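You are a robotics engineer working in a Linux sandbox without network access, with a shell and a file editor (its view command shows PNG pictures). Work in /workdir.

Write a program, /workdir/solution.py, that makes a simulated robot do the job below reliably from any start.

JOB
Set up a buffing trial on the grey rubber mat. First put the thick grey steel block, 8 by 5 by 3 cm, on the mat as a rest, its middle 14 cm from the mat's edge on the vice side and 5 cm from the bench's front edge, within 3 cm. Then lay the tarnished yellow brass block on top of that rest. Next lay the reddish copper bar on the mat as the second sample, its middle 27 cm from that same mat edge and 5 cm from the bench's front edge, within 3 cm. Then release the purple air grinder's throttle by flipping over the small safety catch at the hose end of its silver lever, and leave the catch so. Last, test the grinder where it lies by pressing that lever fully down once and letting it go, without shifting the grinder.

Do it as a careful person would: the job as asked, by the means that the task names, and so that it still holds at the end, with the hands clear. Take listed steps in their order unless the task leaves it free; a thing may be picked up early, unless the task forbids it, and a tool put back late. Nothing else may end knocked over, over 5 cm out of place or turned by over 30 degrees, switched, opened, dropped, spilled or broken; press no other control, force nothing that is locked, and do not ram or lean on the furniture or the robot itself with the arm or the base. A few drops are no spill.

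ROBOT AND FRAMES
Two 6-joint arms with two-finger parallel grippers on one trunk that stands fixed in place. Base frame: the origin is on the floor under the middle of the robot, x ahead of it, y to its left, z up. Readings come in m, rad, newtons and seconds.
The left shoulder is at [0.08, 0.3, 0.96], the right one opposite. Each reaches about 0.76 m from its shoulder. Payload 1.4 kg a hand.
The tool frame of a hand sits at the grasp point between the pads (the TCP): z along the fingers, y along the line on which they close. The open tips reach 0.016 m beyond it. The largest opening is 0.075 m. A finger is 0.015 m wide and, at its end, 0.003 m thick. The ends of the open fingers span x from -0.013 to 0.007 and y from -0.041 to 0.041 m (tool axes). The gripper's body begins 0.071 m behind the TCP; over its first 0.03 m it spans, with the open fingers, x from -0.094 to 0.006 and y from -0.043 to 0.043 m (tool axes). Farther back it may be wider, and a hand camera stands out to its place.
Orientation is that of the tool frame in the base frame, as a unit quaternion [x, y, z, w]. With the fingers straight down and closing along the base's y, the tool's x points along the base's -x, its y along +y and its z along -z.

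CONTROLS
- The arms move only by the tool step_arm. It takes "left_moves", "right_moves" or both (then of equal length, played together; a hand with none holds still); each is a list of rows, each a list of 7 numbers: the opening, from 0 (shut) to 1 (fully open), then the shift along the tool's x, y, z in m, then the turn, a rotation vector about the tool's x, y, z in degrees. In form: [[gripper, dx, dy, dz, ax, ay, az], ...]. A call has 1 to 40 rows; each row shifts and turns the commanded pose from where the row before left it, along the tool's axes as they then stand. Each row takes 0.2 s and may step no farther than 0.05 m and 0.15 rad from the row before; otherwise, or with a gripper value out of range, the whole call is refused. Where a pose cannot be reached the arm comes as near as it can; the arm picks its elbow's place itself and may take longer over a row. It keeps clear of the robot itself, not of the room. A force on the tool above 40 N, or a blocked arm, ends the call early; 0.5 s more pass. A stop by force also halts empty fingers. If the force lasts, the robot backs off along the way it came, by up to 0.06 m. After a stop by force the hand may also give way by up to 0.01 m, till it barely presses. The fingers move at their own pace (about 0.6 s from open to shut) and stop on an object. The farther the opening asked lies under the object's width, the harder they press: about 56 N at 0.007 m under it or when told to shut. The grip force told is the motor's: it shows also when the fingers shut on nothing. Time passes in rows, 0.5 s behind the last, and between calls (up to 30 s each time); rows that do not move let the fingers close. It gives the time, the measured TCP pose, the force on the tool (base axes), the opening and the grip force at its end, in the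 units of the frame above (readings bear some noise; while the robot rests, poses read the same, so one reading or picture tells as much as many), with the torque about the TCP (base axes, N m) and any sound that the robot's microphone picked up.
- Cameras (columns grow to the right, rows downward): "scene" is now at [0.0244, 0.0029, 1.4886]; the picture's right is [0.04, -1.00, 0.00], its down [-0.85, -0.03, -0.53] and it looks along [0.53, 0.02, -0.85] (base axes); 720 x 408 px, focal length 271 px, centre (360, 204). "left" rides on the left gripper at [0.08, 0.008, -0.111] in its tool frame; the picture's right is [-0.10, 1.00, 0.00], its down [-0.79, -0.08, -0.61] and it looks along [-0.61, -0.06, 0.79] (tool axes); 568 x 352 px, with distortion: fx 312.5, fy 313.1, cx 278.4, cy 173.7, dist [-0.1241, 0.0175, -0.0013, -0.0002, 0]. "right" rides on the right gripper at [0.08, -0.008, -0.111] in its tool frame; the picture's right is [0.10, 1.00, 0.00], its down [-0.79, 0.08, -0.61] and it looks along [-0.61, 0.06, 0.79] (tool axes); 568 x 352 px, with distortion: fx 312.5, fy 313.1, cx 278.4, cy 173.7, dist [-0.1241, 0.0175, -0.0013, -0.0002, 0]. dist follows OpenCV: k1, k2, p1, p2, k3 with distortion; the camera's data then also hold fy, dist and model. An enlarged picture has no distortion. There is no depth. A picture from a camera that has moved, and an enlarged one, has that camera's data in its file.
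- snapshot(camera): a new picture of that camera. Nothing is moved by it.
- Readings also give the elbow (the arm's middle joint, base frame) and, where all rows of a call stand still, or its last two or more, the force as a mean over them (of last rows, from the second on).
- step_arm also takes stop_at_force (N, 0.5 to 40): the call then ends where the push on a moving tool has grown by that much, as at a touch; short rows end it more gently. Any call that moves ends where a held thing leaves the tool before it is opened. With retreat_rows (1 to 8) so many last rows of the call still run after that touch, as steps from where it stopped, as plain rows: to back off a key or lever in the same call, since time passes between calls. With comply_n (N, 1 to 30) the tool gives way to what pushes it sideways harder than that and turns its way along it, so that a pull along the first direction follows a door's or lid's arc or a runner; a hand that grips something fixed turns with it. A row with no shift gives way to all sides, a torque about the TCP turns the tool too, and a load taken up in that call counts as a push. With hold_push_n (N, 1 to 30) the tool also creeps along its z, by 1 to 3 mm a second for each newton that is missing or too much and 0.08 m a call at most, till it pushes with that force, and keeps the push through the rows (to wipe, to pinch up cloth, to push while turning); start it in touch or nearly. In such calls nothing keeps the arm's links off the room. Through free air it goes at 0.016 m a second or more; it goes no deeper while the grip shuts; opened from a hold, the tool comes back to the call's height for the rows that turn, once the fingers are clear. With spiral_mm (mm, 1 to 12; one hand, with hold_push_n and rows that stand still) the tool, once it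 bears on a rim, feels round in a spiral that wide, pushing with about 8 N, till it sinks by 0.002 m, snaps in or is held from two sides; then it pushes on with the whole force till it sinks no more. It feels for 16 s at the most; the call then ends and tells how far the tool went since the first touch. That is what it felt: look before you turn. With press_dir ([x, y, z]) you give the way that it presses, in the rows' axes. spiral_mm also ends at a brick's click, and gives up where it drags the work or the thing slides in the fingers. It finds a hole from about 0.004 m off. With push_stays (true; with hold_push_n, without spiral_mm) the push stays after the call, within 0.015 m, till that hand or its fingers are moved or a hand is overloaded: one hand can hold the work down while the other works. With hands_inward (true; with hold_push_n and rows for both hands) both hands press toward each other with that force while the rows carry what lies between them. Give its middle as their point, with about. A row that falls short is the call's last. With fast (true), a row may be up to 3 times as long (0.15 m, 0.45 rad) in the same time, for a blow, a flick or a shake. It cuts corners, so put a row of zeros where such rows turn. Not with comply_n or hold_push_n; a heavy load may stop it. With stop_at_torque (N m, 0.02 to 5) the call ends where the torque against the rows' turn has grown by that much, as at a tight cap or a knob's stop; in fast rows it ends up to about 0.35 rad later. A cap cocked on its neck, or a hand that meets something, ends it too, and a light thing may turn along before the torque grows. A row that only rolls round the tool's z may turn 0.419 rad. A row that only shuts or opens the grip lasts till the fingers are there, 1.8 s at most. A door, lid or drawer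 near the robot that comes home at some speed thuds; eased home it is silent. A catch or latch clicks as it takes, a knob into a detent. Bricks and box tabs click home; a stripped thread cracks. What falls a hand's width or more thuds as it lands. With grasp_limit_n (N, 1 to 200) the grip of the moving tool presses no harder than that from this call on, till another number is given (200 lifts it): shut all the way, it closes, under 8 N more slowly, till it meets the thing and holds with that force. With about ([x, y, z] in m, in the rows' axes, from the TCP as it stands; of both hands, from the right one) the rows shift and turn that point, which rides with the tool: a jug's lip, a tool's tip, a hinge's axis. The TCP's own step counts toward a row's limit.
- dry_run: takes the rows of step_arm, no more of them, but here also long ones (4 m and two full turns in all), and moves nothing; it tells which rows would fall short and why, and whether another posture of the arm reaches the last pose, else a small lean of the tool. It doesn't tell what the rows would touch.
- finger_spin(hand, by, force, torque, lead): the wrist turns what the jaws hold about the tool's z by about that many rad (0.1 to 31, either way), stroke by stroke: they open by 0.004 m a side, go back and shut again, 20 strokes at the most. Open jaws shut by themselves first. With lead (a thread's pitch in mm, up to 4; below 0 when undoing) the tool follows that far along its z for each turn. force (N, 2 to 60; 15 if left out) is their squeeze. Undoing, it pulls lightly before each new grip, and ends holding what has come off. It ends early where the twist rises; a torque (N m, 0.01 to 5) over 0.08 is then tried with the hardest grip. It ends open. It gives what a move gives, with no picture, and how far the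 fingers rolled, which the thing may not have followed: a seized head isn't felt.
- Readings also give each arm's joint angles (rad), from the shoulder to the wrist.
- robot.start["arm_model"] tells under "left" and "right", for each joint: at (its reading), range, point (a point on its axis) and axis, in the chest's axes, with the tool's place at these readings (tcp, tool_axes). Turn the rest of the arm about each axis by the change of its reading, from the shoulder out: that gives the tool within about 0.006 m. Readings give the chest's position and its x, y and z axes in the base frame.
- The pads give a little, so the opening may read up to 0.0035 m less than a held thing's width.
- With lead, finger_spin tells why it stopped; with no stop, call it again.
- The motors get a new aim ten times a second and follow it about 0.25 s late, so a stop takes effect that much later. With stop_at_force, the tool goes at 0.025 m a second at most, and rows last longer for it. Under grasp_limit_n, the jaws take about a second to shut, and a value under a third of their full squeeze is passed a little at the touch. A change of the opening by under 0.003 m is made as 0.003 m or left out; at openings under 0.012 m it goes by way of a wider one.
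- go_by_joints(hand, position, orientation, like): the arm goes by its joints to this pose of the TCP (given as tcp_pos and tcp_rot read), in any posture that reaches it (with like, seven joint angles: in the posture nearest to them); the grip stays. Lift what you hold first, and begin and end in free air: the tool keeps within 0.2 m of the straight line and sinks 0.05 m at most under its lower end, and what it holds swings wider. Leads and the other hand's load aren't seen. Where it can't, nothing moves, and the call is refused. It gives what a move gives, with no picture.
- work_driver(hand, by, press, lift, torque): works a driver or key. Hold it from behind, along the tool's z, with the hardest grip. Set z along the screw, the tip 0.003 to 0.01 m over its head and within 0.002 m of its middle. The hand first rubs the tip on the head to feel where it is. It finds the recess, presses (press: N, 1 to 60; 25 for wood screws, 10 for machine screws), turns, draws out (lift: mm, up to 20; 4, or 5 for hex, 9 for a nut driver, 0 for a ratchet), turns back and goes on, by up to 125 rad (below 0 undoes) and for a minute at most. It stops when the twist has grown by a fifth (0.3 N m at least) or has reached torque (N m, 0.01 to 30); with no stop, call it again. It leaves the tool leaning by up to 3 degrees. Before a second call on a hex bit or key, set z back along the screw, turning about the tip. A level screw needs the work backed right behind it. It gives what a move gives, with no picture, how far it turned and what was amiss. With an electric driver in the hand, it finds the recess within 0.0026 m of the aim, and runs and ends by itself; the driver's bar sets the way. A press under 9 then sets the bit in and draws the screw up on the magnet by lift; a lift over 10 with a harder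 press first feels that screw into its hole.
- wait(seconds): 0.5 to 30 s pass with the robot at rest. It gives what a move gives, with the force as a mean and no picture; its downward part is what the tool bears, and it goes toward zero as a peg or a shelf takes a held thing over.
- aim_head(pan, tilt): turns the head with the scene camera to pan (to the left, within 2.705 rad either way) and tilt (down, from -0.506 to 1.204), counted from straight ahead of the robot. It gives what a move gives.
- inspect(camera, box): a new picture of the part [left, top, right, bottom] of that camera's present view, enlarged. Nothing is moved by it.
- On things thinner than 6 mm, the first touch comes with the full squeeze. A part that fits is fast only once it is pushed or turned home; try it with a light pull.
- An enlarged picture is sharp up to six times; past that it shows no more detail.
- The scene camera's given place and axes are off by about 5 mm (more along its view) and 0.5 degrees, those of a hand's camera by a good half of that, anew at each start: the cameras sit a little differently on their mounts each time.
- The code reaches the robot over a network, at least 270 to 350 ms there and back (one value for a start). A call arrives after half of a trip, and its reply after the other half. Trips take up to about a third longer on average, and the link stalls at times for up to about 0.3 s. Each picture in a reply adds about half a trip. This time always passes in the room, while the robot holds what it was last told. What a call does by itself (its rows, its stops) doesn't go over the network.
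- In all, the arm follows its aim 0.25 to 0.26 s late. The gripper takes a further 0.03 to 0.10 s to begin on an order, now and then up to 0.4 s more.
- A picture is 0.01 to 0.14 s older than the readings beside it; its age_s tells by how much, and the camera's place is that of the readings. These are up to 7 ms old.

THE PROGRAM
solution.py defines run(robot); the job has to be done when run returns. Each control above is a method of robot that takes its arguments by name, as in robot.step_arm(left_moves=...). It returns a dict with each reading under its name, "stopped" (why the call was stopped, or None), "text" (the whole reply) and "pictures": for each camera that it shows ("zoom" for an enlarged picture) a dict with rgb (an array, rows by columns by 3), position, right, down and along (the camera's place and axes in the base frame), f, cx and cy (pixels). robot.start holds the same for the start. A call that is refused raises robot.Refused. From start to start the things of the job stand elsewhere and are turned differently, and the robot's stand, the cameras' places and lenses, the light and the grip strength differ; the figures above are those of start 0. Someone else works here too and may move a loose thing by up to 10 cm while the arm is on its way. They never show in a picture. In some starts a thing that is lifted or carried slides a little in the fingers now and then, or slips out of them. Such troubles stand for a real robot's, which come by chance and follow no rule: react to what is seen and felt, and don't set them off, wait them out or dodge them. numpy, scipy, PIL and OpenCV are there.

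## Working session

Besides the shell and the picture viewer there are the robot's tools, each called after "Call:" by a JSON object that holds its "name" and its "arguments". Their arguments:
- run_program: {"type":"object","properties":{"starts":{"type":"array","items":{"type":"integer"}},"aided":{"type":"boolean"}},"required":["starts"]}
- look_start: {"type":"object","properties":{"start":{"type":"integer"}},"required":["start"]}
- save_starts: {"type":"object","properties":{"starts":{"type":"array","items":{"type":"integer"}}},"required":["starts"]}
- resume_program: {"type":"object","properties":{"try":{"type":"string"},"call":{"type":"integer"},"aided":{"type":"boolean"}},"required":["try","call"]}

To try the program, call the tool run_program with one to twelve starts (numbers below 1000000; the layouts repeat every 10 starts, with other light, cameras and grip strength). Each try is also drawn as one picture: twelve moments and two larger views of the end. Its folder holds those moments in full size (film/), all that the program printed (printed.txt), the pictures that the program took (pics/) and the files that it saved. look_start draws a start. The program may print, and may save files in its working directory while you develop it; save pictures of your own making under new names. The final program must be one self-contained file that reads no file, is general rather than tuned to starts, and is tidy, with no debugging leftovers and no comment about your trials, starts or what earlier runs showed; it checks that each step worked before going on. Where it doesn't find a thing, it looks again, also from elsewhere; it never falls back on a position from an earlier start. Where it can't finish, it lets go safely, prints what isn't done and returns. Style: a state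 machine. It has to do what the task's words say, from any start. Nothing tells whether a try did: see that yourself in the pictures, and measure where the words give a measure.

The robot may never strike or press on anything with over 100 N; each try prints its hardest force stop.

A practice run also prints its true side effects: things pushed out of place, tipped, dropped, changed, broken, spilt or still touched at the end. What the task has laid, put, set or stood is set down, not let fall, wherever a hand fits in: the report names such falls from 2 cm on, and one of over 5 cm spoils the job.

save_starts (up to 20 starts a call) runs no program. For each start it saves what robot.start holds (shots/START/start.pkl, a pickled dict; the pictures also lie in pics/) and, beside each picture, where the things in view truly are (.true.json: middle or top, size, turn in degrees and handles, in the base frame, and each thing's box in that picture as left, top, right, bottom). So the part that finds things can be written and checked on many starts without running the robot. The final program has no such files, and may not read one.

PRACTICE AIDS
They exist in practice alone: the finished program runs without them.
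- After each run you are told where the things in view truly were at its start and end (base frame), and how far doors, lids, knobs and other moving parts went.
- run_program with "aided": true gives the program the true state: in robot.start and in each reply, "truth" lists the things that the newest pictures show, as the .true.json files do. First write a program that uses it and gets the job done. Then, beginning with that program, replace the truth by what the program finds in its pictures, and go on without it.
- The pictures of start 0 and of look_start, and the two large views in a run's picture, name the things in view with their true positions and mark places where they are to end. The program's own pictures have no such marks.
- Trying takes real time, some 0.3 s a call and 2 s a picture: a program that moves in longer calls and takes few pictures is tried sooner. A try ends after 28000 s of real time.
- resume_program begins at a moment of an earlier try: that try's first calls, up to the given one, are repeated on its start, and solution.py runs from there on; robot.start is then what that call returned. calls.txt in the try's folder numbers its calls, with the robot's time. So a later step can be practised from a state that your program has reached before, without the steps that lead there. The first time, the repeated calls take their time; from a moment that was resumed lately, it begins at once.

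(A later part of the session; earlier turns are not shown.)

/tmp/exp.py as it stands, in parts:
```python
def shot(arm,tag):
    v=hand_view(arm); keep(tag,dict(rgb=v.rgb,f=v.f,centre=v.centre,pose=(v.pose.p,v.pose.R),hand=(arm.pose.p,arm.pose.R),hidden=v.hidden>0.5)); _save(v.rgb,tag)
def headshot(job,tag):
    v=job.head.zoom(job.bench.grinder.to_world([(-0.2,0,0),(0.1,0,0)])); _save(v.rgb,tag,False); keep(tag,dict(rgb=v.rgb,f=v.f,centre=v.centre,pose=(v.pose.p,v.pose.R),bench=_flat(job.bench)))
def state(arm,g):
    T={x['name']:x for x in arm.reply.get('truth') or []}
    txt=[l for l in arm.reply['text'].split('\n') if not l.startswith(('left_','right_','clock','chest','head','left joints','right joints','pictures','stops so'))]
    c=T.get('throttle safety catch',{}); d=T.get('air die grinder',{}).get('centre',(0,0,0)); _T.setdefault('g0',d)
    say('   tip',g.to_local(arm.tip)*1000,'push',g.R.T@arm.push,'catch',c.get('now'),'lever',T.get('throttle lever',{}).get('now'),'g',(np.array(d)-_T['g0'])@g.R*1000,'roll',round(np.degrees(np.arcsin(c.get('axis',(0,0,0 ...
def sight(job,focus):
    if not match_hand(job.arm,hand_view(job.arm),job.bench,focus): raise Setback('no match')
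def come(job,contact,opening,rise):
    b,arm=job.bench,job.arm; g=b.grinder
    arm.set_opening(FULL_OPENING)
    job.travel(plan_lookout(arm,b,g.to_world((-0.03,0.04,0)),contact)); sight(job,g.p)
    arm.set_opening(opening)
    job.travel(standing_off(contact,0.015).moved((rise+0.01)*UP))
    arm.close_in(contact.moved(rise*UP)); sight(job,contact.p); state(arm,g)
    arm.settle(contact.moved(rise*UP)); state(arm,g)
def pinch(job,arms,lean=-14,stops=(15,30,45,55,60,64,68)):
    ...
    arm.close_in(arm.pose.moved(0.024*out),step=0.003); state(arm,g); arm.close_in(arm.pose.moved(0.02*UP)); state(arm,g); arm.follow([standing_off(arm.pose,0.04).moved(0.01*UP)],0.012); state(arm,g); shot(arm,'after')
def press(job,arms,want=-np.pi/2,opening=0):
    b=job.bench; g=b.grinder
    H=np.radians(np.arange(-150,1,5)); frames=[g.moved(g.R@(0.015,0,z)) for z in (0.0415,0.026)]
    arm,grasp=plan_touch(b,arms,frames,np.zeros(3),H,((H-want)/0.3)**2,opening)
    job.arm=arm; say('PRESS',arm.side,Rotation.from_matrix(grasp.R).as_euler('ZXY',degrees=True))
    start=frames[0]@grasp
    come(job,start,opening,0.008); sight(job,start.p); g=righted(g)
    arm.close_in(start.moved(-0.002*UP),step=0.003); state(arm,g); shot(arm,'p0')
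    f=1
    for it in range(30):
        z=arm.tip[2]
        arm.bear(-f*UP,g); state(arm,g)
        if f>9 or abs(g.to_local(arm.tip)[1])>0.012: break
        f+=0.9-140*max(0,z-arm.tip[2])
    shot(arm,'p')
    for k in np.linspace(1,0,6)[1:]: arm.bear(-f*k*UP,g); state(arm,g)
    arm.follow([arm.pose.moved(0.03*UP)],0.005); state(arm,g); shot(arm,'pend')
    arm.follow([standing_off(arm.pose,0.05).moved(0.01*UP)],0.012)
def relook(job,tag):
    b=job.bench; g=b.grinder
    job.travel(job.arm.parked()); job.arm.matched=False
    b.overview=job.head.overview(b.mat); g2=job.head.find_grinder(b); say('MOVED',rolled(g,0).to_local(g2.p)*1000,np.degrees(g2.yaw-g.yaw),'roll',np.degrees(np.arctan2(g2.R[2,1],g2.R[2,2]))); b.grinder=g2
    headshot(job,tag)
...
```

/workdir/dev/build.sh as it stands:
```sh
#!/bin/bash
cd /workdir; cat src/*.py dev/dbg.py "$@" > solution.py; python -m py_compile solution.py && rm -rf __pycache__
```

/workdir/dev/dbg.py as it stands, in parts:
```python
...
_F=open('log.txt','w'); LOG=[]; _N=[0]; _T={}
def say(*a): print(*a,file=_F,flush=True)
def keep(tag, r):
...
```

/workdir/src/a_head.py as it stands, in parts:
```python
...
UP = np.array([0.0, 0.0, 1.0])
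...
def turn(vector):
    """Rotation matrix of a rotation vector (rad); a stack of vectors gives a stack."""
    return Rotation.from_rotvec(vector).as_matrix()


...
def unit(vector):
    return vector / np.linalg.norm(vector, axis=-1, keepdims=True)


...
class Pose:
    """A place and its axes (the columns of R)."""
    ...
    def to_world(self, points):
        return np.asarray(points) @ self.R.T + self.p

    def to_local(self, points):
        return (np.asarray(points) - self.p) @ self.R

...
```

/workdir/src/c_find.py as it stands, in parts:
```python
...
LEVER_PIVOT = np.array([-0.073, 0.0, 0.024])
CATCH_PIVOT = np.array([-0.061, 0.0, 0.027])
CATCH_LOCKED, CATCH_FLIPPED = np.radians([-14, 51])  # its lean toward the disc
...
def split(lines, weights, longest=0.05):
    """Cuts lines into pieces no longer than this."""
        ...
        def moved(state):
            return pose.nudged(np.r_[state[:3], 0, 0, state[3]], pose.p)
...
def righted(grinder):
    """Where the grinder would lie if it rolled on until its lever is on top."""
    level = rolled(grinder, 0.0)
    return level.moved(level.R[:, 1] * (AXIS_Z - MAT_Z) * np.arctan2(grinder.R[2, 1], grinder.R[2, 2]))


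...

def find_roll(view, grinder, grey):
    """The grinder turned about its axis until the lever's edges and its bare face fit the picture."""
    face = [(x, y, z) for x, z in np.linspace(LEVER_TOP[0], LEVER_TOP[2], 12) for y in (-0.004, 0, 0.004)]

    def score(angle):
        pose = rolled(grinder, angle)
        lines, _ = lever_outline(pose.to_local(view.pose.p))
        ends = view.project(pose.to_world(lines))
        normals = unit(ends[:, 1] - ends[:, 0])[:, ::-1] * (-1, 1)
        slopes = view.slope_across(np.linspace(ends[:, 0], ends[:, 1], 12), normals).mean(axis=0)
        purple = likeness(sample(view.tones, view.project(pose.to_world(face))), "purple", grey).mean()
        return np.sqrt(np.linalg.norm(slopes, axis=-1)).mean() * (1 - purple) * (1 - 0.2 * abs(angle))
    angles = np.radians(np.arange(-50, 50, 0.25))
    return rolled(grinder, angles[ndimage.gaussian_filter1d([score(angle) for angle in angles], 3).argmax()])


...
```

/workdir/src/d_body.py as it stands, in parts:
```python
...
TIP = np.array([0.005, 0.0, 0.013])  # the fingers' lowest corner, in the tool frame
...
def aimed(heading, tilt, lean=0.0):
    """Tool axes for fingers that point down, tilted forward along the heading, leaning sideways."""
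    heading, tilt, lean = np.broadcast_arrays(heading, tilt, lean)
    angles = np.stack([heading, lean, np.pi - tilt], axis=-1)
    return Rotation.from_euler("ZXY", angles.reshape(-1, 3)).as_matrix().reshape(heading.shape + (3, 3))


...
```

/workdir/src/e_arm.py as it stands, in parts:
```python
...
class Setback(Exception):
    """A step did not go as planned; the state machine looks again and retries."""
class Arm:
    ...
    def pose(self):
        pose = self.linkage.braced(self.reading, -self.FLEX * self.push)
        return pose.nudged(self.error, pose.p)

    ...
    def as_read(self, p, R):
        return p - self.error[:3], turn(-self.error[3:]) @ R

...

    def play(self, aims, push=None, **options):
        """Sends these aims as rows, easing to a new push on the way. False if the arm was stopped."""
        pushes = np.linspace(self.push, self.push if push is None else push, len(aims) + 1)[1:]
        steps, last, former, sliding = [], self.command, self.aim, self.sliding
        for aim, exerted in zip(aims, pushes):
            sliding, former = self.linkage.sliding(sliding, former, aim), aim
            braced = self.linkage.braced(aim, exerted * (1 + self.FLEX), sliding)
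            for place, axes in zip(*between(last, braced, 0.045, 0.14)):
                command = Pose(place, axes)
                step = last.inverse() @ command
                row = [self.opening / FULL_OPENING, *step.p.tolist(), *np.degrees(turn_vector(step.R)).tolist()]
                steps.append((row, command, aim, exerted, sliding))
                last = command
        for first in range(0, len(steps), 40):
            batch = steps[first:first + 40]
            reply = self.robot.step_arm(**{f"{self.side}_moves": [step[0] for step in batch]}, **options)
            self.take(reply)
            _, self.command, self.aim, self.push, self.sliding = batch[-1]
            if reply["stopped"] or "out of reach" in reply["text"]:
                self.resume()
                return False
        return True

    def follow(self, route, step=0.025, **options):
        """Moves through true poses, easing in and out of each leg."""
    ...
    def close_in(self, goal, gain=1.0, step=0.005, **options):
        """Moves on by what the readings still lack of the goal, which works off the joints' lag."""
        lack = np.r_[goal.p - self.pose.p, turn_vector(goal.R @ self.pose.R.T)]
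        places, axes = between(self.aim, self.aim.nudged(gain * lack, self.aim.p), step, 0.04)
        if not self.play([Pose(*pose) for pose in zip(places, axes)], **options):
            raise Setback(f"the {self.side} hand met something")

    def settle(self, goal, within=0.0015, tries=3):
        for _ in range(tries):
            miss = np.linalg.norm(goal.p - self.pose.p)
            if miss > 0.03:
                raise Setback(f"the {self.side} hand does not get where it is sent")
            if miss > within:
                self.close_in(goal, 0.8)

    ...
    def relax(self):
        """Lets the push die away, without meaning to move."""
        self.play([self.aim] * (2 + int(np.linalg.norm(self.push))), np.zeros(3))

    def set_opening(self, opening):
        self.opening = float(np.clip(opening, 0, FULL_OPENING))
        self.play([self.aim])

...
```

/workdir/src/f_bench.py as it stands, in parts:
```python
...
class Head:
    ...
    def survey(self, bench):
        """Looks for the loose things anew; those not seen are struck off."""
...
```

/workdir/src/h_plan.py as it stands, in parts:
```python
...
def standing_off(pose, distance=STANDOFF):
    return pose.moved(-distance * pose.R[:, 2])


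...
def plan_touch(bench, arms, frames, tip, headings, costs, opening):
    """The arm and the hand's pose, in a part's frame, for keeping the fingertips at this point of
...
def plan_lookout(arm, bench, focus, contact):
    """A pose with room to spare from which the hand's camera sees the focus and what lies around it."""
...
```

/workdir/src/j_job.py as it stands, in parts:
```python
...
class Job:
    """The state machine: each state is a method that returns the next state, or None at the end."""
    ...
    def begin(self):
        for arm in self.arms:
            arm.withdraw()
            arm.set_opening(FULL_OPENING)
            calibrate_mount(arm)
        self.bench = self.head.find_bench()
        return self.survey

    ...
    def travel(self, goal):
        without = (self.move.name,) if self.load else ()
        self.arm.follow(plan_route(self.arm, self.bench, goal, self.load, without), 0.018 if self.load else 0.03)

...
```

```bash
cd /workdir && cat /tmp/lib.py - > /tmp/exp.py <<'EOF'
def experiment(robot):
    job=Job(robot); job.begin(); job.head.survey(job.bench); b=job.bench; g=b.grinder
    arm=job.arm=job.arms[1]
    R=aimed(np.radians(50),np.radians(50)); spot=b.edge.to_world((0.1,-0.19,0.008)); start=Pose(spot-R@TIP,R)
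    job.travel(plan_lookout(arm,b,g.p,start)); sight(job,g.p); arm.set_opening(0); job.travel(start.moved(0.03*UP))
    fw=unit(R[:,2]*(1,1,0))
    def trial(name,d,fs,rows,opt):
        arm.close_in(start.moved(0.01*UP)); arm.close_in(start.moved(-0.003*UP)); p0=arm.reading.p; aim=Pose(p0,arm.aim.R)
        say(name)
        for f in fs:
            o=opt(f); ok=arm.play([aim]*rows,f*d,**o)
            say('  f',f,'moved',(arm.reading.p-p0)*1000,'lag',round(np.linalg.norm(arm.reading.p-arm.command.p)*1000),'F',arm.force,arm.reply['stopped'] or '',[l[:120] for l in arm.reply['text'].split('\n') if not l.startswith(('left_','right_','clock','chest','head','left joints','right joints','pictures','stop'))] or '')
            if not ok: break
        if ok:
            arm.relax()
        arm.close_in(start.moved(0.02*UP))
    none=lambda f:{}
    trial('A',-UP,[4,8,10,11,12,13,14,15,16,17,18,19,20],2,none)
    trial('B',-UP,[25],25,none)
    trial('C',-UP+0.36*fw,[4,8,12,14,16,18,20,22,24],2,none)
    trial('E',-UP,[4,8,12,14,16,18,20,22,24],2,lambda f:dict(comply_n=30))
    trial('F',-UP,[4,8,12,14,16,18,20,22,24],2,lambda f:dict(stop_at_force=40))
    trial('G',-UP,[4,8,12,14,16,18,20,22,24],1,none)
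    trial('D',-UP,[4,8,12,14,16,18,20,22,24],2,lambda f:dict(hold_push_n=f,press_dir=(R.T@-UP).tolist()))
EOF
dev/build.sh /tmp/exp.py
```

```text
(no output)
```

Call:
{"name": "run_program", "arguments": {"starts": [20], "aided": true}}

```text
start 20: the program ran to its end; ended at 126 s after 71 calls; force stops 0; side effects: none; picture: runs/020_start20/film.png
truly, at the start (base frame, m): rough steel block middle [0.453, 0.228, 0.895], turned -55.0 degrees; rubber bench mat top [0.475, -0.16, 0.888], turned -90.0 degrees; tarnished brass block middle [0.605, 0.217, 0.89], turned 121.0 degrees; tarnished copper bar middle [0.508, 0.307, 0.888], turned 0.0 degrees; throttle lever middle [0.551, 0.001, 0.942], turned to -0.0 degrees (shut 0.0, open 10.0); vice handle middle [0.274, 0.438, 0.933], turned to -39.4 degrees (shut 0.0, open 360.0); vice jaw middle [0.368, 0.438, 0.955], slid to -0.0004 (shut -0.036, open 0.07); vice tommy bar middle [0.271, 0.48, 0.882], slid to -0.0 (shut 0.0, open 0.132); air hose coupler middle [0.53, -0.097, 0.908], turned -12.0 degrees; fine buffing disc middle [0.585, 0.157, 0.909], turned -12.0 degrees; coupler locking sleeve middle [0.534, -0.076, 0.908], slid to -0.0 (shut 0.0, open 0.005); grinder spindle middle [0.581, 0.136, 0.909], turned to 0.0 degrees (shut 0.0, open 360.0); rubber bench mat middle [0.631, -0.244, 0.884], turned -91.0 degrees; lamp power switch middle [0.379, 0.0, 0.767], turned to 14.0 degrees (shut -14.0, open 14.0); air die grinder middle [0.552, 0.007, 0.912], turned -12.0 degrees; stainless rag can middle [0.7, 0.34, 0.971], turned -90.0 degrees
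truly, at the end (base frame, m): rough steel block middle [0.453, 0.228, 0.895], turned -55.0 degrees; rubber bench mat top [0.475, -0.16, 0.888], turned -90.0 degrees; tarnished brass block middle [0.605, 0.217, 0.89], turned 121.0 degrees; tarnished copper bar middle [0.508, 0.307, 0.888], turned 0.0 degrees; throttle safety catch middle [0.543, -0.037, 0.948], turned to -0.0 degrees (shut 0.0, open 65.0); throttle lever middle [0.551, 0.001, 0.942], turned to -0.0 degrees (shut 0.0, open 10.0); air hose coupler middle [0.53, -0.097, 0.908], turned -12.0 degrees; coupler locking sleeve middle [0.534, -0.076, 0.908], slid to -0.0 (shut 0.0, open 0.005); air die grinder middle [0.552, 0.007, 0.912], turned -12.0 degrees; vice handle middle [0.274, 0.438, 0.933], turned to -39.4 degrees (shut 0.0, open 360.0); lamp power switch middle [0.379, 0.0, 0.767], turned to 14.0 degrees (shut -14.0, open 14.0); vice tommy bar middle [0.271, 0.48, 0.882], slid to -0.0 (shut 0.0, open 0.132); aluminium workpiece middle [0.38, 0.435, 1.023], turned -90.0 degrees; vice jaw middle [0.368, 0.438, 0.955], slid to -0.0004 (shut -0.036, open 0.07); rubber bench mat middle [0.63, -0.245, 0.884], turned -91.0 degrees; grinder spindle middle [0.581, 0.136, 0.909], turned to 0.0 degrees (shut 0.0, open 360.0)
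truly, parts that move: throttle lever turns from 0 (shut) to 10 (open) degrees: -0 at the start, -0 to -0 on the way, -0 at the end; vice handle turns from 0 (shut) to 360 (open) degrees: -39.4 at the start, -39.4 to -39.4 on the way, -39.4 at the end; vice jaw slides from -36 (shut) to 70 (open) mm: -0.4 at the start, -0.4 to -0.4 on the way, -0.4 at the end; vice tommy bar slides from 0 (shut) to 132 (open) mm: -0 at the start, -0 to -0 on the way, -0 at the end; coupler locking sleeve slides from 0 (shut) to 5 (open) mm: -0 at the start, -0 to -0 on the way, -0 at the end; grinder spindle turns from 0 (shut) to 360 (open) degrees: 0 at the start, 0 to 0 on the way, 0 at the end; lamp power switch turns from -14 (shut) to 14 (open) degrees: 14 at the start, 14 to 14 on the way, 14 at the end; throttle safety catch turns from 0 (shut) to 65 (open) degrees: -0 at the start, -0 to -0 on the way, -0 at the end
```

```bash
cd /workdir && grep -v "^ t" runs/020_start20/log.txt | grep -v "^MOUNT\|^SURVEY" | cut -c1-190
```

```text
MATCH d04 True firm 0.94 err [ 2.2 -5.3 -2.6][-1.6  0.6  0.7] 2.4s
A
  f 4 moved [-0.3 -0.4 -0.5] lag 36 F [-0.8 -0.6  4.6]  
  f 8 moved [-1.4 -0.5 -2. ] lag 67 F [-0.3 -1.1  8.7]  
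  f 10 moved [-0.8  0.  -3. ] lag 83 F [ 0.8 -0.3 11.5]  
  f 11 moved [-0.6 -1.3 -3.5] lag 90 F [ 0.6 -0.1 11.5]  
  f 12 moved [-1.2 -0.5 -4.1] lag 97 F [-0.3 -0.4 12.8]  
  f 13 moved [-1.1 -1.  -4.6] lag 105 F [-1.3 -0.9 12.6]  
  f 14 moved [-0.9 -0.5 -5. ] lag 113 F [-1.5 -1.2 13.6]  
  f 15 moved [4.9 4.1 3.7] lag 0 F [-0.4 -0.6  0.5] stopped in row 2 (right hand): the arm was blocked (hand on something outside); the commanded pose is now the measured one 
B
  f 25 moved [-5.5 -1.3 -0.3] lag 0 F [-6.  -1.3  0.7] stopped in row 25 (right hand): the arm was blocked (hand on something outside); the commanded pose is now the measured one 
C
  f 4 moved [ 1.3  1.9 -0.9] lag 29 F [5.  1.4 5.4]  
  f 8 moved [ 0.1  2.7 -2.5] lag 54 F [1.8 0.8 9.2]  
  f 12 moved [-2.6  3.9 -4.4] lag 77 F [ 0.7  0.8 12.7]  
  f 14 moved [-3.4  5.3 -5. ] lag 89 F [-1.4  0.2 12.4]  
  f 16 moved [ 2.6 10.8  5. ] lag 0 F [-0.7 -1.1  1.4] stopped in row 2 (right hand): the arm was blocked (hand on something outside); the commanded pose is now the measured one 
E
  f 4 moved [-2.2 -0.9 -1.4] lag 32 F [-2.2  0.1  4.1]  
  f 8 moved [-3.5 -2.2 -3.2] lag 64 F [-0.2  0.8  7.8]  
  f 12 moved [-5.2 -2.3 -5.1] lag 95 F [-0.2 -0.4 12.3]  
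  f 14 moved [0.2 2.1 5.9] lag 0 F [-1.3  0.3  0. ] stopped in row 2 (right hand): the arm was blocked (hand on something outside); the commanded pose is now the measured one 
F
  f 4 moved [-3.5 -0.3 -1.1] lag 30 F [-2.   0.3  4.1]  
  f 8 moved [-6.3 -1.3 -2.6] lag 61 F [3.3 2.3 9.1]  
  f 12 moved [-8.2 -2.6 -4.9] lag 91 F [ 0.4 -0.1 12.7]  
  f 14 moved [-3.5  1.8  4.9] lag 0 F [0.  0.3 1. ] stopped in row 2 (right hand): the arm was blocked (hand on something outside); the commanded pose is now the measured one 
G
  f 4 moved [-1.8 -2.7 -1.4] lag 32 F [3.1 1.3 7.5]  
  f 8 moved [-1.9 -4.2 -2.9] lag 65 F [3.1 2.8 8. ]  
  f 12 moved [-3.8 -3.1 -5.2] lag 96 F [ 0.8  0.1 13.7]  
  f 14 moved [2.3 1.1 5.3] lag 0 F [-1.4 -0.4  0.8] stopped in row 1 (right hand): the arm was blocked (hand on something outside); the commanded pose is now the measured one 
D
  f 4 moved [-0.9 -0.6 -1.3] lag 31 F [4.9 1.5 6.3]  
  f 8 moved [-1.5 -1.1 -3.7] lag 63 F [-1.4 -0.3  9.4]  
  f 12 moved [4.5 3.8 5.2] lag 0 F [-0.2  0.   1.2] stopped in row 2 (right hand): the arm was blocked (hand on something outside); the commanded pose is now the measured one 
```

```bash
cd /workdir && python - <<'EOF'
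p='src/c_find.py'; s=open(p).read()
s=s.replace('''def find_roll(''','''def lever_frame(grinder, angle):
    """On the lever's top near its free end, with z square to it, when it is pressed by this angle."""
    spot = Pose(np.array([0.019, 0.0, 0.042]) - LEVER_PIVOT, turn((0, -0.11, 0)))
    return grinder @ Pose(LEVER_PIVOT, turn((0, angle, 0))) @ spot


def find_roll(''')
s=s.replace('''CATCH_PIVOT = np''','''LEVER_TRAVEL = np.radians(10)
CATCH_PIVOT = np''')
open(p,'w').write(s)
p='src/e_arm.py'; s=open(p).read()
s=s.replace('''    def play(self, aims, push=None, **options):
        """Sends these aims as rows, easing to a new push on the way. False if the arm was stopped."""
        pushes = np.linspace(self.push, self.push if push is None else push, len(aims) + 1)[1:]
''','''    def play(self, aims, push=None, **options):
        """Sends these aims as rows, easing to a new push or with one push for each. False if stopped."""
        pushes = push if np.ndim(push) == 2 else np.linspace(self.push, self.push if push is None else push, len(aims) + 1)[1:]
''')
open(p,'w').write(s)
s=open('/tmp/lib.py').read()
a=s.index("def press("); b=s.index("def relook")
s=s[:a]+'''def press(job,arms,want=-0.3,opening=0.005):
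    b=job.bench; g=b.grinder
    H=np.radians(np.arange(-150,1,5)); frames=[lever_frame(g,a) for a in (0,LEVER_TRAVEL)]
    arm,grasp=plan_touch(b,arms,frames,np.zeros(3),H,((H-want)/0.3)**2,opening)
    job.arm=arm; say('PRESS',arm.side,Rotation.from_matrix(grasp.R).as_euler('ZXY',degrees=True))
    start=frames[0]@grasp
    come(job,start,opening,0.008); sight(job,start.p); arm.settle(start.moved(0.006*UP))
    arm.close_in(start,step=0.003); state(arm,g)
    g=righted(g); F0=lever_frame(g,0); dz=np.zeros(3)
    def stroke(angles,forces):
        fr=[lever_frame(g,a) for a in angles]
        aims=[(f@grasp).moved(dz) for f in fr]
        ok=arm.play([Pose(*arm.as_read(a.p,a.R)) for a in aims],np.array([-f.R[:,2]*n for f,n in zip(fr,forces)]))
        if not ok: raise Setback('stopped')
    stroke([0,0],[0.7,1.5]); h0=F0.to_local(arm.tip)[2]; dz=h0*F0.R[:,2]; state(arm,g); shot(arm,'p0')
    f=1.5; ang=0; goal=99
    while f<min(12,goal):
        f2=min(f+1.5,12,goal); stroke([ang,ang],[(f+f2)/2,f2]); f=f2
        t=F0.to_local(arm.tip); ang=float(np.clip((h0-t[2])/(0.094+t[0]),0,LEVER_TRAVEL))
        goal=1.5+1.15*f*2.6/(1+9.2*ang) if ang>0.02 and ang<0.15 or goal==99 else goal
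        if ang<=0.02: goal=99
        say('  f',f,'ang',round(np.degrees((h0-t[2])/(0.094+t[0])),1),'goal',round(goal,1),end=''); state(arm,g)
    if goal>f:
        goal=min(goal,30); n=int((goal-f)/1.5)+2
        fs=np.linspace(f,goal,n)[1:]; an=np.clip((fs/f*(1+9.2*ang)-1)/9.2,0,LEVER_TRAVEL)
        stroke(np.r_[an,an[-1],an[-1],an[::-1],ang],np.r_[fs,goal,goal,fs[::-1],f-2]); f-=2; say('PEAK',goal,end=''); state(arm,g)
    stroke(np.linspace(ang,0,8)**2/max(ang,1e-6),np.linspace(f,0,8)); state(arm,g)
    arm.close_in(arm.pose.moved(0.02*UP)); state(arm,g); shot(arm,'pend')
    arm.follow([standing_off(arm.pose,0.03).moved(0.02*UP)],0.012)
'''+s[b:]
open('/tmp/lib.py','w').write(s)
EOF
sed -i 's/^def say(\*a): print(\*a,file=_F,flush=True)/def say(*a,**k): print(*a,file=_F,flush=True,**k)/' dev/dbg.py
cat /tmp/lib.py - > /tmp/exp.py <<'EOF'
def experiment(robot):
    job=Job(robot); job.begin(); job.head.survey(job.bench); b=job.bench; g=b.grinder
    headshot(job,'upright')
    pinch(job,job.arms,-14,(30,55,60,64,68)); relook(job,'flipped')
    press(job,job.arms)
    relook(job,'end')
EOF
dev/build.sh /tmp/exp.py; cp /tmp/lib.py dev/lib.py
```

```text
(no output)
```

Call:
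{"name": "run_program", "arguments": {"starts": [5,20,21,23], "aided": true}}

```text
start 5: the program ran to its end; ended at 119 s after 71 calls; force stops 0; side effects: grinder lever is still touched; picture: runs/021_start5/film.png
truly, at the start (base frame, m): rough steel block middle [0.54, 0.121, 0.895], turned -142.0 degrees; rubber bench mat top [0.575, -0.26, 0.888], turned -90.0 degrees; tarnished brass block middle [0.645, 0.107, 0.89], turned -25.0 degrees; tarnished copper bar middle [0.578, 0.218, 0.888], turned 0.0 degrees; throttle safety catch middle [0.643, -0.137, 0.948], turned to -0.0 degrees (shut 0.0, open 65.0); throttle lever middle [0.651, -0.099, 0.942], turned to -0.0 degrees (shut 0.0, open 10.0); vice handle middle [0.374, 0.338, 0.933], turned to -39.4 degrees (shut 0.0, open 360.0); vice tommy bar middle [0.371, 0.38, 0.882], slid to -0.0 (shut 0.0, open 0.132); lamp power switch middle [0.479, -0.1, 0.767], turned to 14.0 degrees (shut -14.0, open 14.0); air hose coupler middle [0.63, -0.197, 0.908], turned -12.0 degrees; coupler locking sleeve middle [0.634, -0.176, 0.908], slid to -0.0 (shut 0.0, open 0.005); vice jaw middle [0.468, 0.338, 0.955], slid to -0.0004 (shut -0.036, open 0.07); aluminium workpiece middle [0.48, 0.335, 1.023], turned -90.0 degrees; rubber bench mat middle [0.731, -0.344, 0.884], turned -91.0 degrees; air die grinder middle [0.652, -0.093, 0.912], turned -12.0 degrees; grinder spindle middle [0.681, 0.036, 0.909], turned to 0.0 degrees (shut 0.0, open 360.0)
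truly, at the end (base frame, m): rough steel block middle [0.54, 0.121, 0.895], turned -142.0 degrees; rubber bench mat top [0.575, -0.26, 0.888], turned -90.0 degrees; tarnished brass block middle [0.645, 0.107, 0.89], turned -25.0 degrees; tarnished copper bar middle [0.578, 0.218, 0.888], turned 0.0 degrees; throttle safety catch middle [0.655, -0.126, 0.944], turned to 64.3 degrees (shut 0.0, open 65.0); throttle lever middle [0.659, -0.1, 0.942], turned to -0.0 degrees (shut 0.0, open 10.0); air die grinder middle [0.657, -0.095, 0.913], turned -10.0 degrees; grinder spindle middle [0.679, 0.036, 0.909], turned to 4372.2 degrees (shut 0.0, open 360.0); coupler locking sleeve middle [0.642, -0.178, 0.909], slid to -0.0 (shut 0.0, open 0.005); fine buffing disc middle [0.683, 0.057, 0.909], turned -10.0 degrees; air hose coupler middle [0.638, -0.198, 0.909], turned -10.0 degrees; steel bushing middle [0.775, 0.038, 0.888], turned -90.0 degrees; cutting oil bottle middle [0.843, -0.062, 0.953], turned -90.0 degrees; oil bottle nozzle cap middle [0.843, -0.062, 1.03], turned -90.0 degrees; drilled steel strap middle [0.821, 0.083, 0.881], turned -129.0 degrees; wash bottle middle [0.876, -0.157, 0.969], turned -90.0 degrees
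truly, parts that move: throttle safety catch turns from 0 (shut) to 65 (open) degrees: -0 at the start, -0 to 64.3 on the way, 64.3 at the end; throttle lever turns from 0 (shut) to 10 (open) degrees: -0 at the start, -0 to 4.6 on the way, -0 at the end; vice handle turns from 0 (shut) to 360 (open) degrees: -39.4 at the start, -39.4 to -39.4 on the way, -39.4 at the end; vice tommy bar slides from 0 (shut) to 132 (open) mm: -0 at the start, -0 to -0 on the way, -0 at the end; lamp power switch turns from -14 (shut) to 14 (open) degrees: 14 at the start, 14 to 14 on the way, 14 at the end; coupler locking sleeve slides from 0 (shut) to 5 (open) mm: -0 at the start, -0 to -0 on the way, -0 at the end; vice jaw slides from -36 (shut) to 70 (open) mm: -0.4 at the start, -0.4 to -0.4 on the way, -0.4 at the end; grinder spindle turns from 0 (shut) to 360 (open) degrees: 0 at the start, 0 to 4372.2 on the way, 4372.2 at the end
EXCEPTION py", line 1700, in press
    f2=min(f+1.5,12,goal); stroke([ang,ang],[(f+f2)/2,f2]); f=f2
                           ~~~~~~^^^^^^^^^^^^^^^^^^^^^^^^^
  File "solution.py", line 1696, in stroke
    if not ok: raise Setback('stopped')
               ^^^^^^^^^^^^^^^^^^^^^^^^
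<run_path>.Setback: stopped

start 20: the program ran to its end; ended at 136 s after 73 calls; force stops 0; side effects: none; picture: runs/021_start20/film.png
truly, at the start (base frame, m): rough steel block middle [0.453, 0.228, 0.895], turned -55.0 degrees; rubber bench mat top [0.475, -0.16, 0.888], turned -90.0 degrees; tarnished brass block middle [0.605, 0.217, 0.89], turned 121.0 degrees; tarnished copper bar middle [0.508, 0.307, 0.888], turned 0.0 degrees; throttle lever middle [0.551, 0.001, 0.942], turned to -0.0 degrees (shut 0.0, open 10.0); vice handle middle [0.274, 0.438, 0.933], turned to -39.4 degrees (shut 0.0, open 360.0); vice jaw middle [0.368, 0.438, 0.955], slid to -0.0004 (shut -0.036, open 0.07); vice tommy bar middle [0.271, 0.48, 0.882], slid to -0.0 (shut 0.0, open 0.132); air hose coupler middle [0.53, -0.097, 0.908], turned -12.0 degrees; fine buffing disc middle [0.585, 0.157, 0.909], turned -12.0 degrees; coupler locking sleeve middle [0.534, -0.076, 0.908], slid to -0.0 (shut 0.0, open 0.005); grinder spindle middle [0.581, 0.136, 0.909], turned to 0.0 degrees (shut 0.0, open 360.0); rubber bench mat middle [0.631, -0.244, 0.884], turned -91.0 degrees; lamp power switch middle [0.379, 0.0, 0.767], turned to 14.0 degrees (shut -14.0, open 14.0); air die grinder middle [0.552, 0.007, 0.912], turned -12.0 degrees; stainless rag can middle [0.7, 0.34, 0.971], turned -90.0 degrees
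truly, at the end (base frame, m): rough steel block middle [0.453, 0.228, 0.895], turned -55.0 degrees; rubber bench mat top [0.475, -0.16, 0.888], turned -90.0 degrees; tarnished brass block middle [0.605, 0.217, 0.89], turned 121.0 degrees; tarnished copper bar middle [0.508, 0.307, 0.888], turned 0.0 degrees; throttle safety catch middle [0.492, 0.001, 0.931], turned to 52.4 degrees (shut 0.0, open 65.0); throttle lever middle [0.511, 0.021, 0.929], turned to -0.0 degrees (shut 0.0, open 10.0); vice handle middle [0.274, 0.438, 0.933], turned to -39.4 degrees (shut 0.0, open 360.0); aluminium workpiece middle [0.38, 0.435, 1.023], turned -90.0 degrees; vice tommy bar middle [0.271, 0.48, 0.882], slid to -0.0 (shut 0.0, open 0.132); vice jaw middle [0.368, 0.438, 0.955], slid to -0.0004 (shut -0.036, open 0.07)
truly, parts that move: throttle lever turns from 0 (shut) to 10 (open) degrees: -0 at the start, -0 to 9 on the way, -0 at the end; vice handle turns from 0 (shut) to 360 (open) degrees: -39.4 at the start, -39.4 to -39.4 on the way, -39.4 at the end; vice jaw slides from -36 (shut) to 70 (open) mm: -0.4 at the start, -0.4 to -0.4 on the way, -0.4 at the end; vice tommy bar slides from 0 (shut) to 132 (open) mm: -0 at the start, -0 to -0 on the way, -0 at the end; coupler locking sleeve slides from 0 (shut) to 5 (open) mm: -0 at the start, -0 to -0 on the way, -0 at the end; grinder spindle turns from 0 (shut) to 360 (open) degrees: 0 at the start, 0 to 7132.4 on the way, 7132.4 at the end; lamp power switch turns from -14 (shut) to 14 (open) degrees: 14 at the start, 14 to 14 on the way, 14 at the end; throttle safety catch turns from 0 (shut) to 65 (open) degrees: -0 at the start, -0 to 65 on the way, 52.4 at the end

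start 21: the program ran to its end; ended at 84 s after 47 calls; force stops 0; side effects: none; picture: runs/021_start21/film.png
truly, at the start (base frame, m): rough steel block middle [0.488, 0.159, 0.895], turned -40.0 degrees; rubber bench mat top [0.525, -0.21, 0.888], turned -90.0 degrees; tarnished brass block middle [0.622, 0.182, 0.89], turned 45.0 degrees; tarnished copper bar middle [0.588, 0.26, 0.888], turned 0.0 degrees; throttle lever middle [0.601, -0.049, 0.942], turned to -0.0 degrees (shut 0.0, open 10.0); vice jaw middle [0.418, 0.388, 0.955], slid to -0.0004 (shut -0.036, open 0.07); vice handle middle [0.324, 0.388, 0.933], turned to -39.4 degrees (shut 0.0, open 360.0); air hose coupler middle [0.58, -0.147, 0.908], turned -12.0 degrees; coupler locking sleeve middle [0.584, -0.126, 0.908], slid to -0.0 (shut 0.0, open 0.005); fine buffing disc middle [0.635, 0.107, 0.909], turned -12.0 degrees; lamp power switch middle [0.429, -0.05, 0.767], turned to 14.0 degrees (shut -14.0, open 14.0); grinder spindle middle [0.631, 0.086, 0.909], turned to 0.0 degrees (shut 0.0, open 360.0); rubber bench mat middle [0.681, -0.294, 0.884], turned -91.0 degrees; air die grinder middle [0.602, -0.043, 0.912], turned -12.0 degrees; steel bushing middle [0.725, 0.088, 0.888], turned -90.0 degrees; stainless rag can middle [0.75, 0.29, 0.971], turned -90.0 degrees
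truly, at the end (base frame, m): rough steel block middle [0.488, 0.159, 0.895], turned -40.0 degrees; rubber bench mat top [0.525, -0.21, 0.888], turned -90.0 degrees; throttle safety catch middle [0.597, -0.075, 0.944], turned to 64.6 degrees (shut 0.0, open 65.0); throttle lever middle [0.601, -0.049, 0.943], turned to -0.0 degrees (shut 0.0, open 10.0); air die grinder middle [0.603, -0.044, 0.913], turned -10.0 degrees; coupler locking sleeve middle [0.588, -0.127, 0.909], slid to -0.0 (shut 0.0, open 0.005); air hose coupler middle [0.584, -0.148, 0.909], turned -10.0 degrees; grinder spindle middle [0.626, 0.087, 0.909], turned to -0.0 degrees (shut 0.0, open 360.0); fine buffing disc middle [0.63, 0.107, 0.909], turned -10.0 degrees; steel bushing middle [0.725, 0.088, 0.888], turned -90.0 degrees; oil bottle nozzle cap middle [0.793, -0.012, 1.03], turned -90.0 degrees; cutting oil bottle middle [0.793, -0.012, 0.953], turned -90.0 degrees; lamp power switch middle [0.429, -0.05, 0.767], turned to 14.0 degrees (shut -14.0, open 14.0); wash bottle middle [0.826, -0.107, 0.969], turned -90.0 degrees; wash bottle cap middle [0.826, -0.125, 1.067], turned -90.0 degrees; drilled steel strap middle [0.771, 0.133, 0.881], turned -129.0 degrees
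truly, parts that move: throttle lever turns from 0 (shut) to 10 (open) degrees: -0 at the start, -0 to -0 on the way, -0 at the end; vice jaw slides from -36 (shut) to 70 (open) mm: -0.4 at the start, -0.4 to -0.4 on the way, -0.4 at the end; vice handle turns from 0 (shut) to 360 (open) degrees: -39.4 at the start, -39.4 to -39.4 on the way, -39.4 at the end; coupler locking sleeve slides from 0 (shut) to 5 (open) mm: -0 at the start, -0 to -0 on the way, -0 at the end; lamp power switch turns from -14 (shut) to 14 (open) degrees: 14 at the start, 14 to 14 on the way, 14 at the end; grinder spindle turns from 0 (shut) to 360 (open) degrees: 0 at the start, 0 to 0 on the way, -0 at the end; vice tommy bar slides from 0 (shut) to 132 (open) mm: -0 at the start, -0 to -0 on the way, -0 at the end; throttle safety catch turns from 0 (shut) to 65 (open) degrees: -0 at the start, -0 to 64.6 on the way, 64.6 at the end
EXCEPTION ad, without), 0.018 if self.load else 0.03)
                    ~~~~~~~~~~^^^^^^^^^^^^^^^^^^^^^^^^^^^^^^^^^^^^^^^^^^^^^^^^
  File "solution.py", line 1415, in plan_route
    raise Setback(f"no clear way was found for the {arm.side} hand")
<run_path>.Setback: no clear way was found for the left hand

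start 23: the program ran to its end; ended at 126 s after 74 calls; force stops 0; side effects: grinder lever is still touched; picture: runs/021_start23/film.png
truly, at the start (base frame, m): rough steel block middle [0.491, 0.155, 0.895], turned 34.0 degrees; rubber bench mat top [0.525, -0.21, 0.888], turned -90.0 degrees; tarnished brass block middle [0.618, 0.163, 0.89], turned 36.0 degrees; tarnished copper bar middle [0.529, 0.266, 0.888], turned 0.0 degrees; throttle lever middle [0.601, -0.049, 0.942], turned to -0.0 degrees (shut 0.0, open 10.0); vice jaw middle [0.418, 0.388, 0.955], slid to -0.0004 (shut -0.036, open 0.07); vice handle middle [0.324, 0.388, 0.933], turned to -39.4 degrees (shut 0.0, open 360.0); vice tommy bar middle [0.321, 0.43, 0.882], slid to -0.0 (shut 0.0, open 0.132); air hose coupler middle [0.58, -0.147, 0.908], turned -12.0 degrees; coupler locking sleeve middle [0.584, -0.126, 0.908], slid to -0.0 (shut 0.0, open 0.005); fine buffing disc middle [0.635, 0.107, 0.909], turned -12.0 degrees; lamp power switch middle [0.429, -0.05, 0.767], turned to 14.0 degrees (shut -14.0, open 14.0); grinder spindle middle [0.631, 0.086, 0.909], turned to 0.0 degrees (shut 0.0, open 360.0); rubber bench mat middle [0.681, -0.294, 0.884], turned -91.0 degrees; air die grinder middle [0.602, -0.043, 0.912], turned -12.0 degrees; steel bushing middle [0.725, 0.088, 0.888], turned -90.0 degrees
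truly, at the end (base frame, m): rough steel block middle [0.491, 0.155, 0.895], turned 34.0 degrees; rubber bench mat top [0.525, -0.21, 0.888], turned -90.0 degrees; tarnished brass block middle [0.618, 0.163, 0.89], turned 36.0 degrees; tarnished copper bar middle [0.529, 0.266, 0.888], turned 0.0 degrees; throttle safety catch middle [0.597, -0.075, 0.944], turned to 64.5 degrees (shut 0.0, open 65.0); throttle lever middle [0.603, -0.049, 0.943], turned to -0.0 degrees (shut 0.0, open 10.0); air die grinder middle [0.603, -0.043, 0.913], turned -13.0 degrees; grinder spindle middle [0.632, 0.086, 0.909], turned to 1740.1 degrees (shut 0.0, open 360.0); fine buffing disc middle [0.637, 0.107, 0.909], turned -13.0 degrees; coupler locking sleeve middle [0.583, -0.126, 0.909], slid to -0.0 (shut 0.0, open 0.005); air hose coupler middle [0.579, -0.146, 0.909], turned -13.0 degrees; steel bushing middle [0.725, 0.088, 0.888], turned -90.0 degrees; cutting oil bottle middle [0.793, -0.012, 0.953], turned -90.0 degrees; oil bottle nozzle cap middle [0.793, -0.012, 1.03], turned -90.0 degrees; vice handle middle [0.324, 0.388, 0.933], turned to -39.4 degrees (shut 0.0, open 360.0); drilled steel strap middle [0.771, 0.133, 0.881], turned -129.0 degrees
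truly, parts that move: throttle lever turns from 0 (shut) to 10 (open) degrees: -0 at the start, -0 to 2.4 on the way, -0 at the end; vice jaw slides from -36 (shut) to 70 (open) mm: -0.4 at the start, -0.4 to -0.4 on the way, -0.4 at the end; vice handle turns from 0 (shut) to 360 (open) degrees: -39.4 at the start, -39.4 to -39.4 on the way, -39.4 at the end; vice tommy bar slides from 0 (shut) to 132 (open) mm: -0 at the start, -0 to -0 on the way, -0 at the end; coupler locking sleeve slides from 0 (shut) to 5 (open) mm: -0 at the start, -0 to -0 on the way, -0 at the end; lamp power switch turns from -14 (shut) to 14 (open) degrees: 14 at the start, 14 to 14 on the way, 14 at the end; grinder spindle turns from 0 (shut) to 360 (open) degrees: 0 at the start, 0 to 1740.1 on the way, 1740.1 at the end; throttle safety catch turns from 0 (shut) to 65 (open) degrees: -0 at the start, -0 to 64.5 on the way, 64.5 at the end
EXCEPTION py", line 1700, in press
    f2=min(f+1.5,12,goal); stroke([ang,ang],[(f+f2)/2,f2]); f=f2
                           ~~~~~~^^^^^^^^^^^^^^^^^^^^^^^^^
  File "solution.py", line 1696, in stroke
    if not ok: raise Setback('stopped')
               ^^^^^^^^^^^^^^^^^^^^^^^^
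<run_path>.Setback: stopped
```

```bash
cd /workdir && for k in 5 20 21 23; do echo == $k; grep -v "^ t" runs/021_start$k/log.txt | grep "PINCH\|MOVED" | cut -c1-100;  grep -v "^ t" runs/021_start$k/log.txt | sed -n '/^PRESS/,$p' | grep -v "^MATCH\|^MOVED" | sed 's/push \[[^]]*\] catch [0-9.]* //' | cut -c1-170; done
```

```text
== 5
PINCH right [-90.   0. 113.]
MOVED [-0. -2. -0.] 2.657373423092759 roll 0.0
PRESS right [-30.   0. 119.]
   tip [17.6  2.2 50.5] lever -0.0 g [-0.7 -2.1  1. ] roll -1
   tip [17.8  0.2 49.3] lever -0.0 g [-0.7 -2.1  1. ] roll -1
   tip [20.2 -0.8 44.8] lever -0.0 g [-0.7 -2.1  1. ] roll -1
   tip [18.5 -1.5 44.4] lever -0.0 g [-0.5 -3.1  1. ] roll 0
  f 3.0 ang -0.4 goal 99   tip [17.8 -1.8 45. ] lever -0.0 g [-0.5 -3.1  1. ] roll 0
  f 4.5 ang -0.3 goal 99   tip [18.  -1.4 44.8] lever -0.0 g [-0.5 -3.1  1. ] roll 0
  f 6.0 ang -0.4 goal 99   tip [18.2 -0.9 45. ] lever -0.0 g [-0.7 -2.1  1. ] roll -1
  f 7.5 ang 0.7 goal 99   tip [17.9  0.9 43.2] lever 0.9 g [-0.7 -2.1  1. ] roll -2
  f 9.0 ang 2.5 goal 20.7   tip [17.6  1.4 40.3] lever 2.5 g [-0.8 -1.1  1. ] roll -3
  f 10.5 ang 5.2 goal 18.6   tip [18.3  2.9 35.9] lever 4.6 g [-0.8 -1.1  1. ] roll -4
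Traceback (most recent call last):
  File "solution.py", line 1637, in run
    try: globals().get('experiment',_run)(robot)
         ~~~~~~~~~~~~~~~~~~~~~~~~~~~~~~~~^^^^^^^
  File "solution.py", line 1721, in experiment
    press(job,job.arms)
    ~~~~~^^^^^^^^^^^^^^
  File "solution.py", line 1700, in press
    f2=min(f+1.5,12,goal); stroke([ang,ang],[(f+f2)/2,f2]); f=f2
                           ~~~~~~^^^^^^^^^^^^^^^^^^^^^^^^^
  File "solution.py", line 1696, in stroke
    if not ok: raise Setback('stopped')
               ^^^^^^^^^^^^^^^^^^^^^^^^
<run_path>.Setback: stopped

== 20
PINCH left [-90.   0. 133.]
MOVED [11.9 10.   0. ] -3.5780360212819957 roll -12.499999999999998
MOVED [-14.2  -4.1  -0. ] -21.093491269859324 roll 8.5
PRESS right [-20.   0. 137.]
   tip [20.4 -4.5 46. ] lever -0.0 g [11.1 11.2  3.5] roll -10
   tip [19.4 -1.6 48.4] lever -0.0 g [10.8 12.1  3.7] roll -11
   tip [19.   0.3 44.5] lever -0.0 g [10.8 12.1  3.7] roll -11
   tip [18.4  0.3 42.8] lever -0.0 g [10.5 10.4  1. ] roll -7
  f 3.0 ang -0.2 goal 99   tip [18.2 -0.1 43.2] lever -0.0 g [10.5 10.4  1. ] roll -7
  f 4.5 ang -0.2 goal 99   tip [18.2  0.1 43.1] lever -0.0 g [11.4 10.7  1. ] roll -8
  f 6.0 ang 1.4 goal 16.2   tip [18.6  0.1 40.6] lever 1.5 g [11.4 10.7  1. ] roll -8
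  f 7.5 ang 2.9 goal 16.9   tip [20.   2.6 38.2] lever 3.0 g [11.1 11.7  1. ] roll -10
  f 9.0 ang 5.8 goal 15.5   tip [20.3  7.8 33.5] lever 5.3 g [11.2 14.8  1. ] roll -17
  f 10.5 ang 11.8 goal 15.5   tip [19.6 18.3 23.8] lever 9.0 g [11.2 22.1  0. ] roll -33 heard: click
  f 12.0 ang 34.2 goal 15.5   tip [12.9 58.2 -7.3] lever -0.0 g [10.  46.8 -4. ] roll -79 heard: thud
PEAK 15.474655056570056   tip [11.5 58.  -9.2] lever -0.0 g [10.  46.8 -4. ] roll -79
   tip [10.6 11.4 11. ] lever -0.0 g [ 5.2 14.1 -2. ] roll -63
   tip [ 3.8 10.9 19.6] lever -0.0 g [-1.  17.4  4. ] roll -56
== 21
PINCH left [-90.   0. 117.]
== 23
PINCH left [-90.   0. 115.]
MOVED [0.1 0.5 0. ] -0.48625102995226854 roll -0.25
PRESS right [-25.   0. 123.]
   tip [15.1  1.  47.4] lever -0.0 g [-0.2  1.   1. ] roll -1
   tip [20.1 -0.1 50.1] lever -0.0 g [-0.2  1.   1. ] roll -1
   tip [19.1 -1.2 44.8] lever -0.0 g [-0.2  1.   1. ] roll 0
   tip [20.4 -0.6 45.3] lever -0.0 g [-0.2  1.   1. ] roll 0
  f 3.0 ang -0.2 goal 99   tip [19.6  0.5 45.6] lever -0.0 g [0. 0. 1.] roll 1
  f 4.5 ang -0.4 goal 99   tip [19.8  0.6 45.9] lever -0.0 g [0. 0. 1.] roll 1
  f 6.0 ang -0.4 goal 99   tip [20.   0.6 45.9] lever 0.0 g [0. 0. 1.] roll 1
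  f 7.5 ang 0.2 goal 99   tip [19.7  1.5 44.9] lever 0.8 g [0. 0. 1.] roll 1
  f 9.0 ang 1.9 goal 22.0   tip [19.8  1.8 42. ] lever 2.4 g [0. 0. 1.] roll 1
Traceback (most recent call last):
  File "solution.py", line 1637, in run
    try: globals().get('experiment',_run)(robot)
         ~~~~~~~~~~~~~~~~~~~~~~~~~~~~~~~~^^^^^^^
  File "solution.py", line 1721, in experiment
    press(job,job.arms)
    ~~~~~^^^^^^^^^^^^^^
  File "solution.py", line 1700, in press
    f2=min(f+1.5,12,goal); stroke([ang,ang],[(f+f2)/2,f2]); f=f2
                           ~~~~~~^^^^^^^^^^^^^^^^^^^^^^^^^
  File "solution.py", line 1696, in stroke
    if not ok: raise Setback('stopped')
               ^^^^^^^^^^^^^^^^^^^^^^^^
<run_path>.Setback: stopped
```

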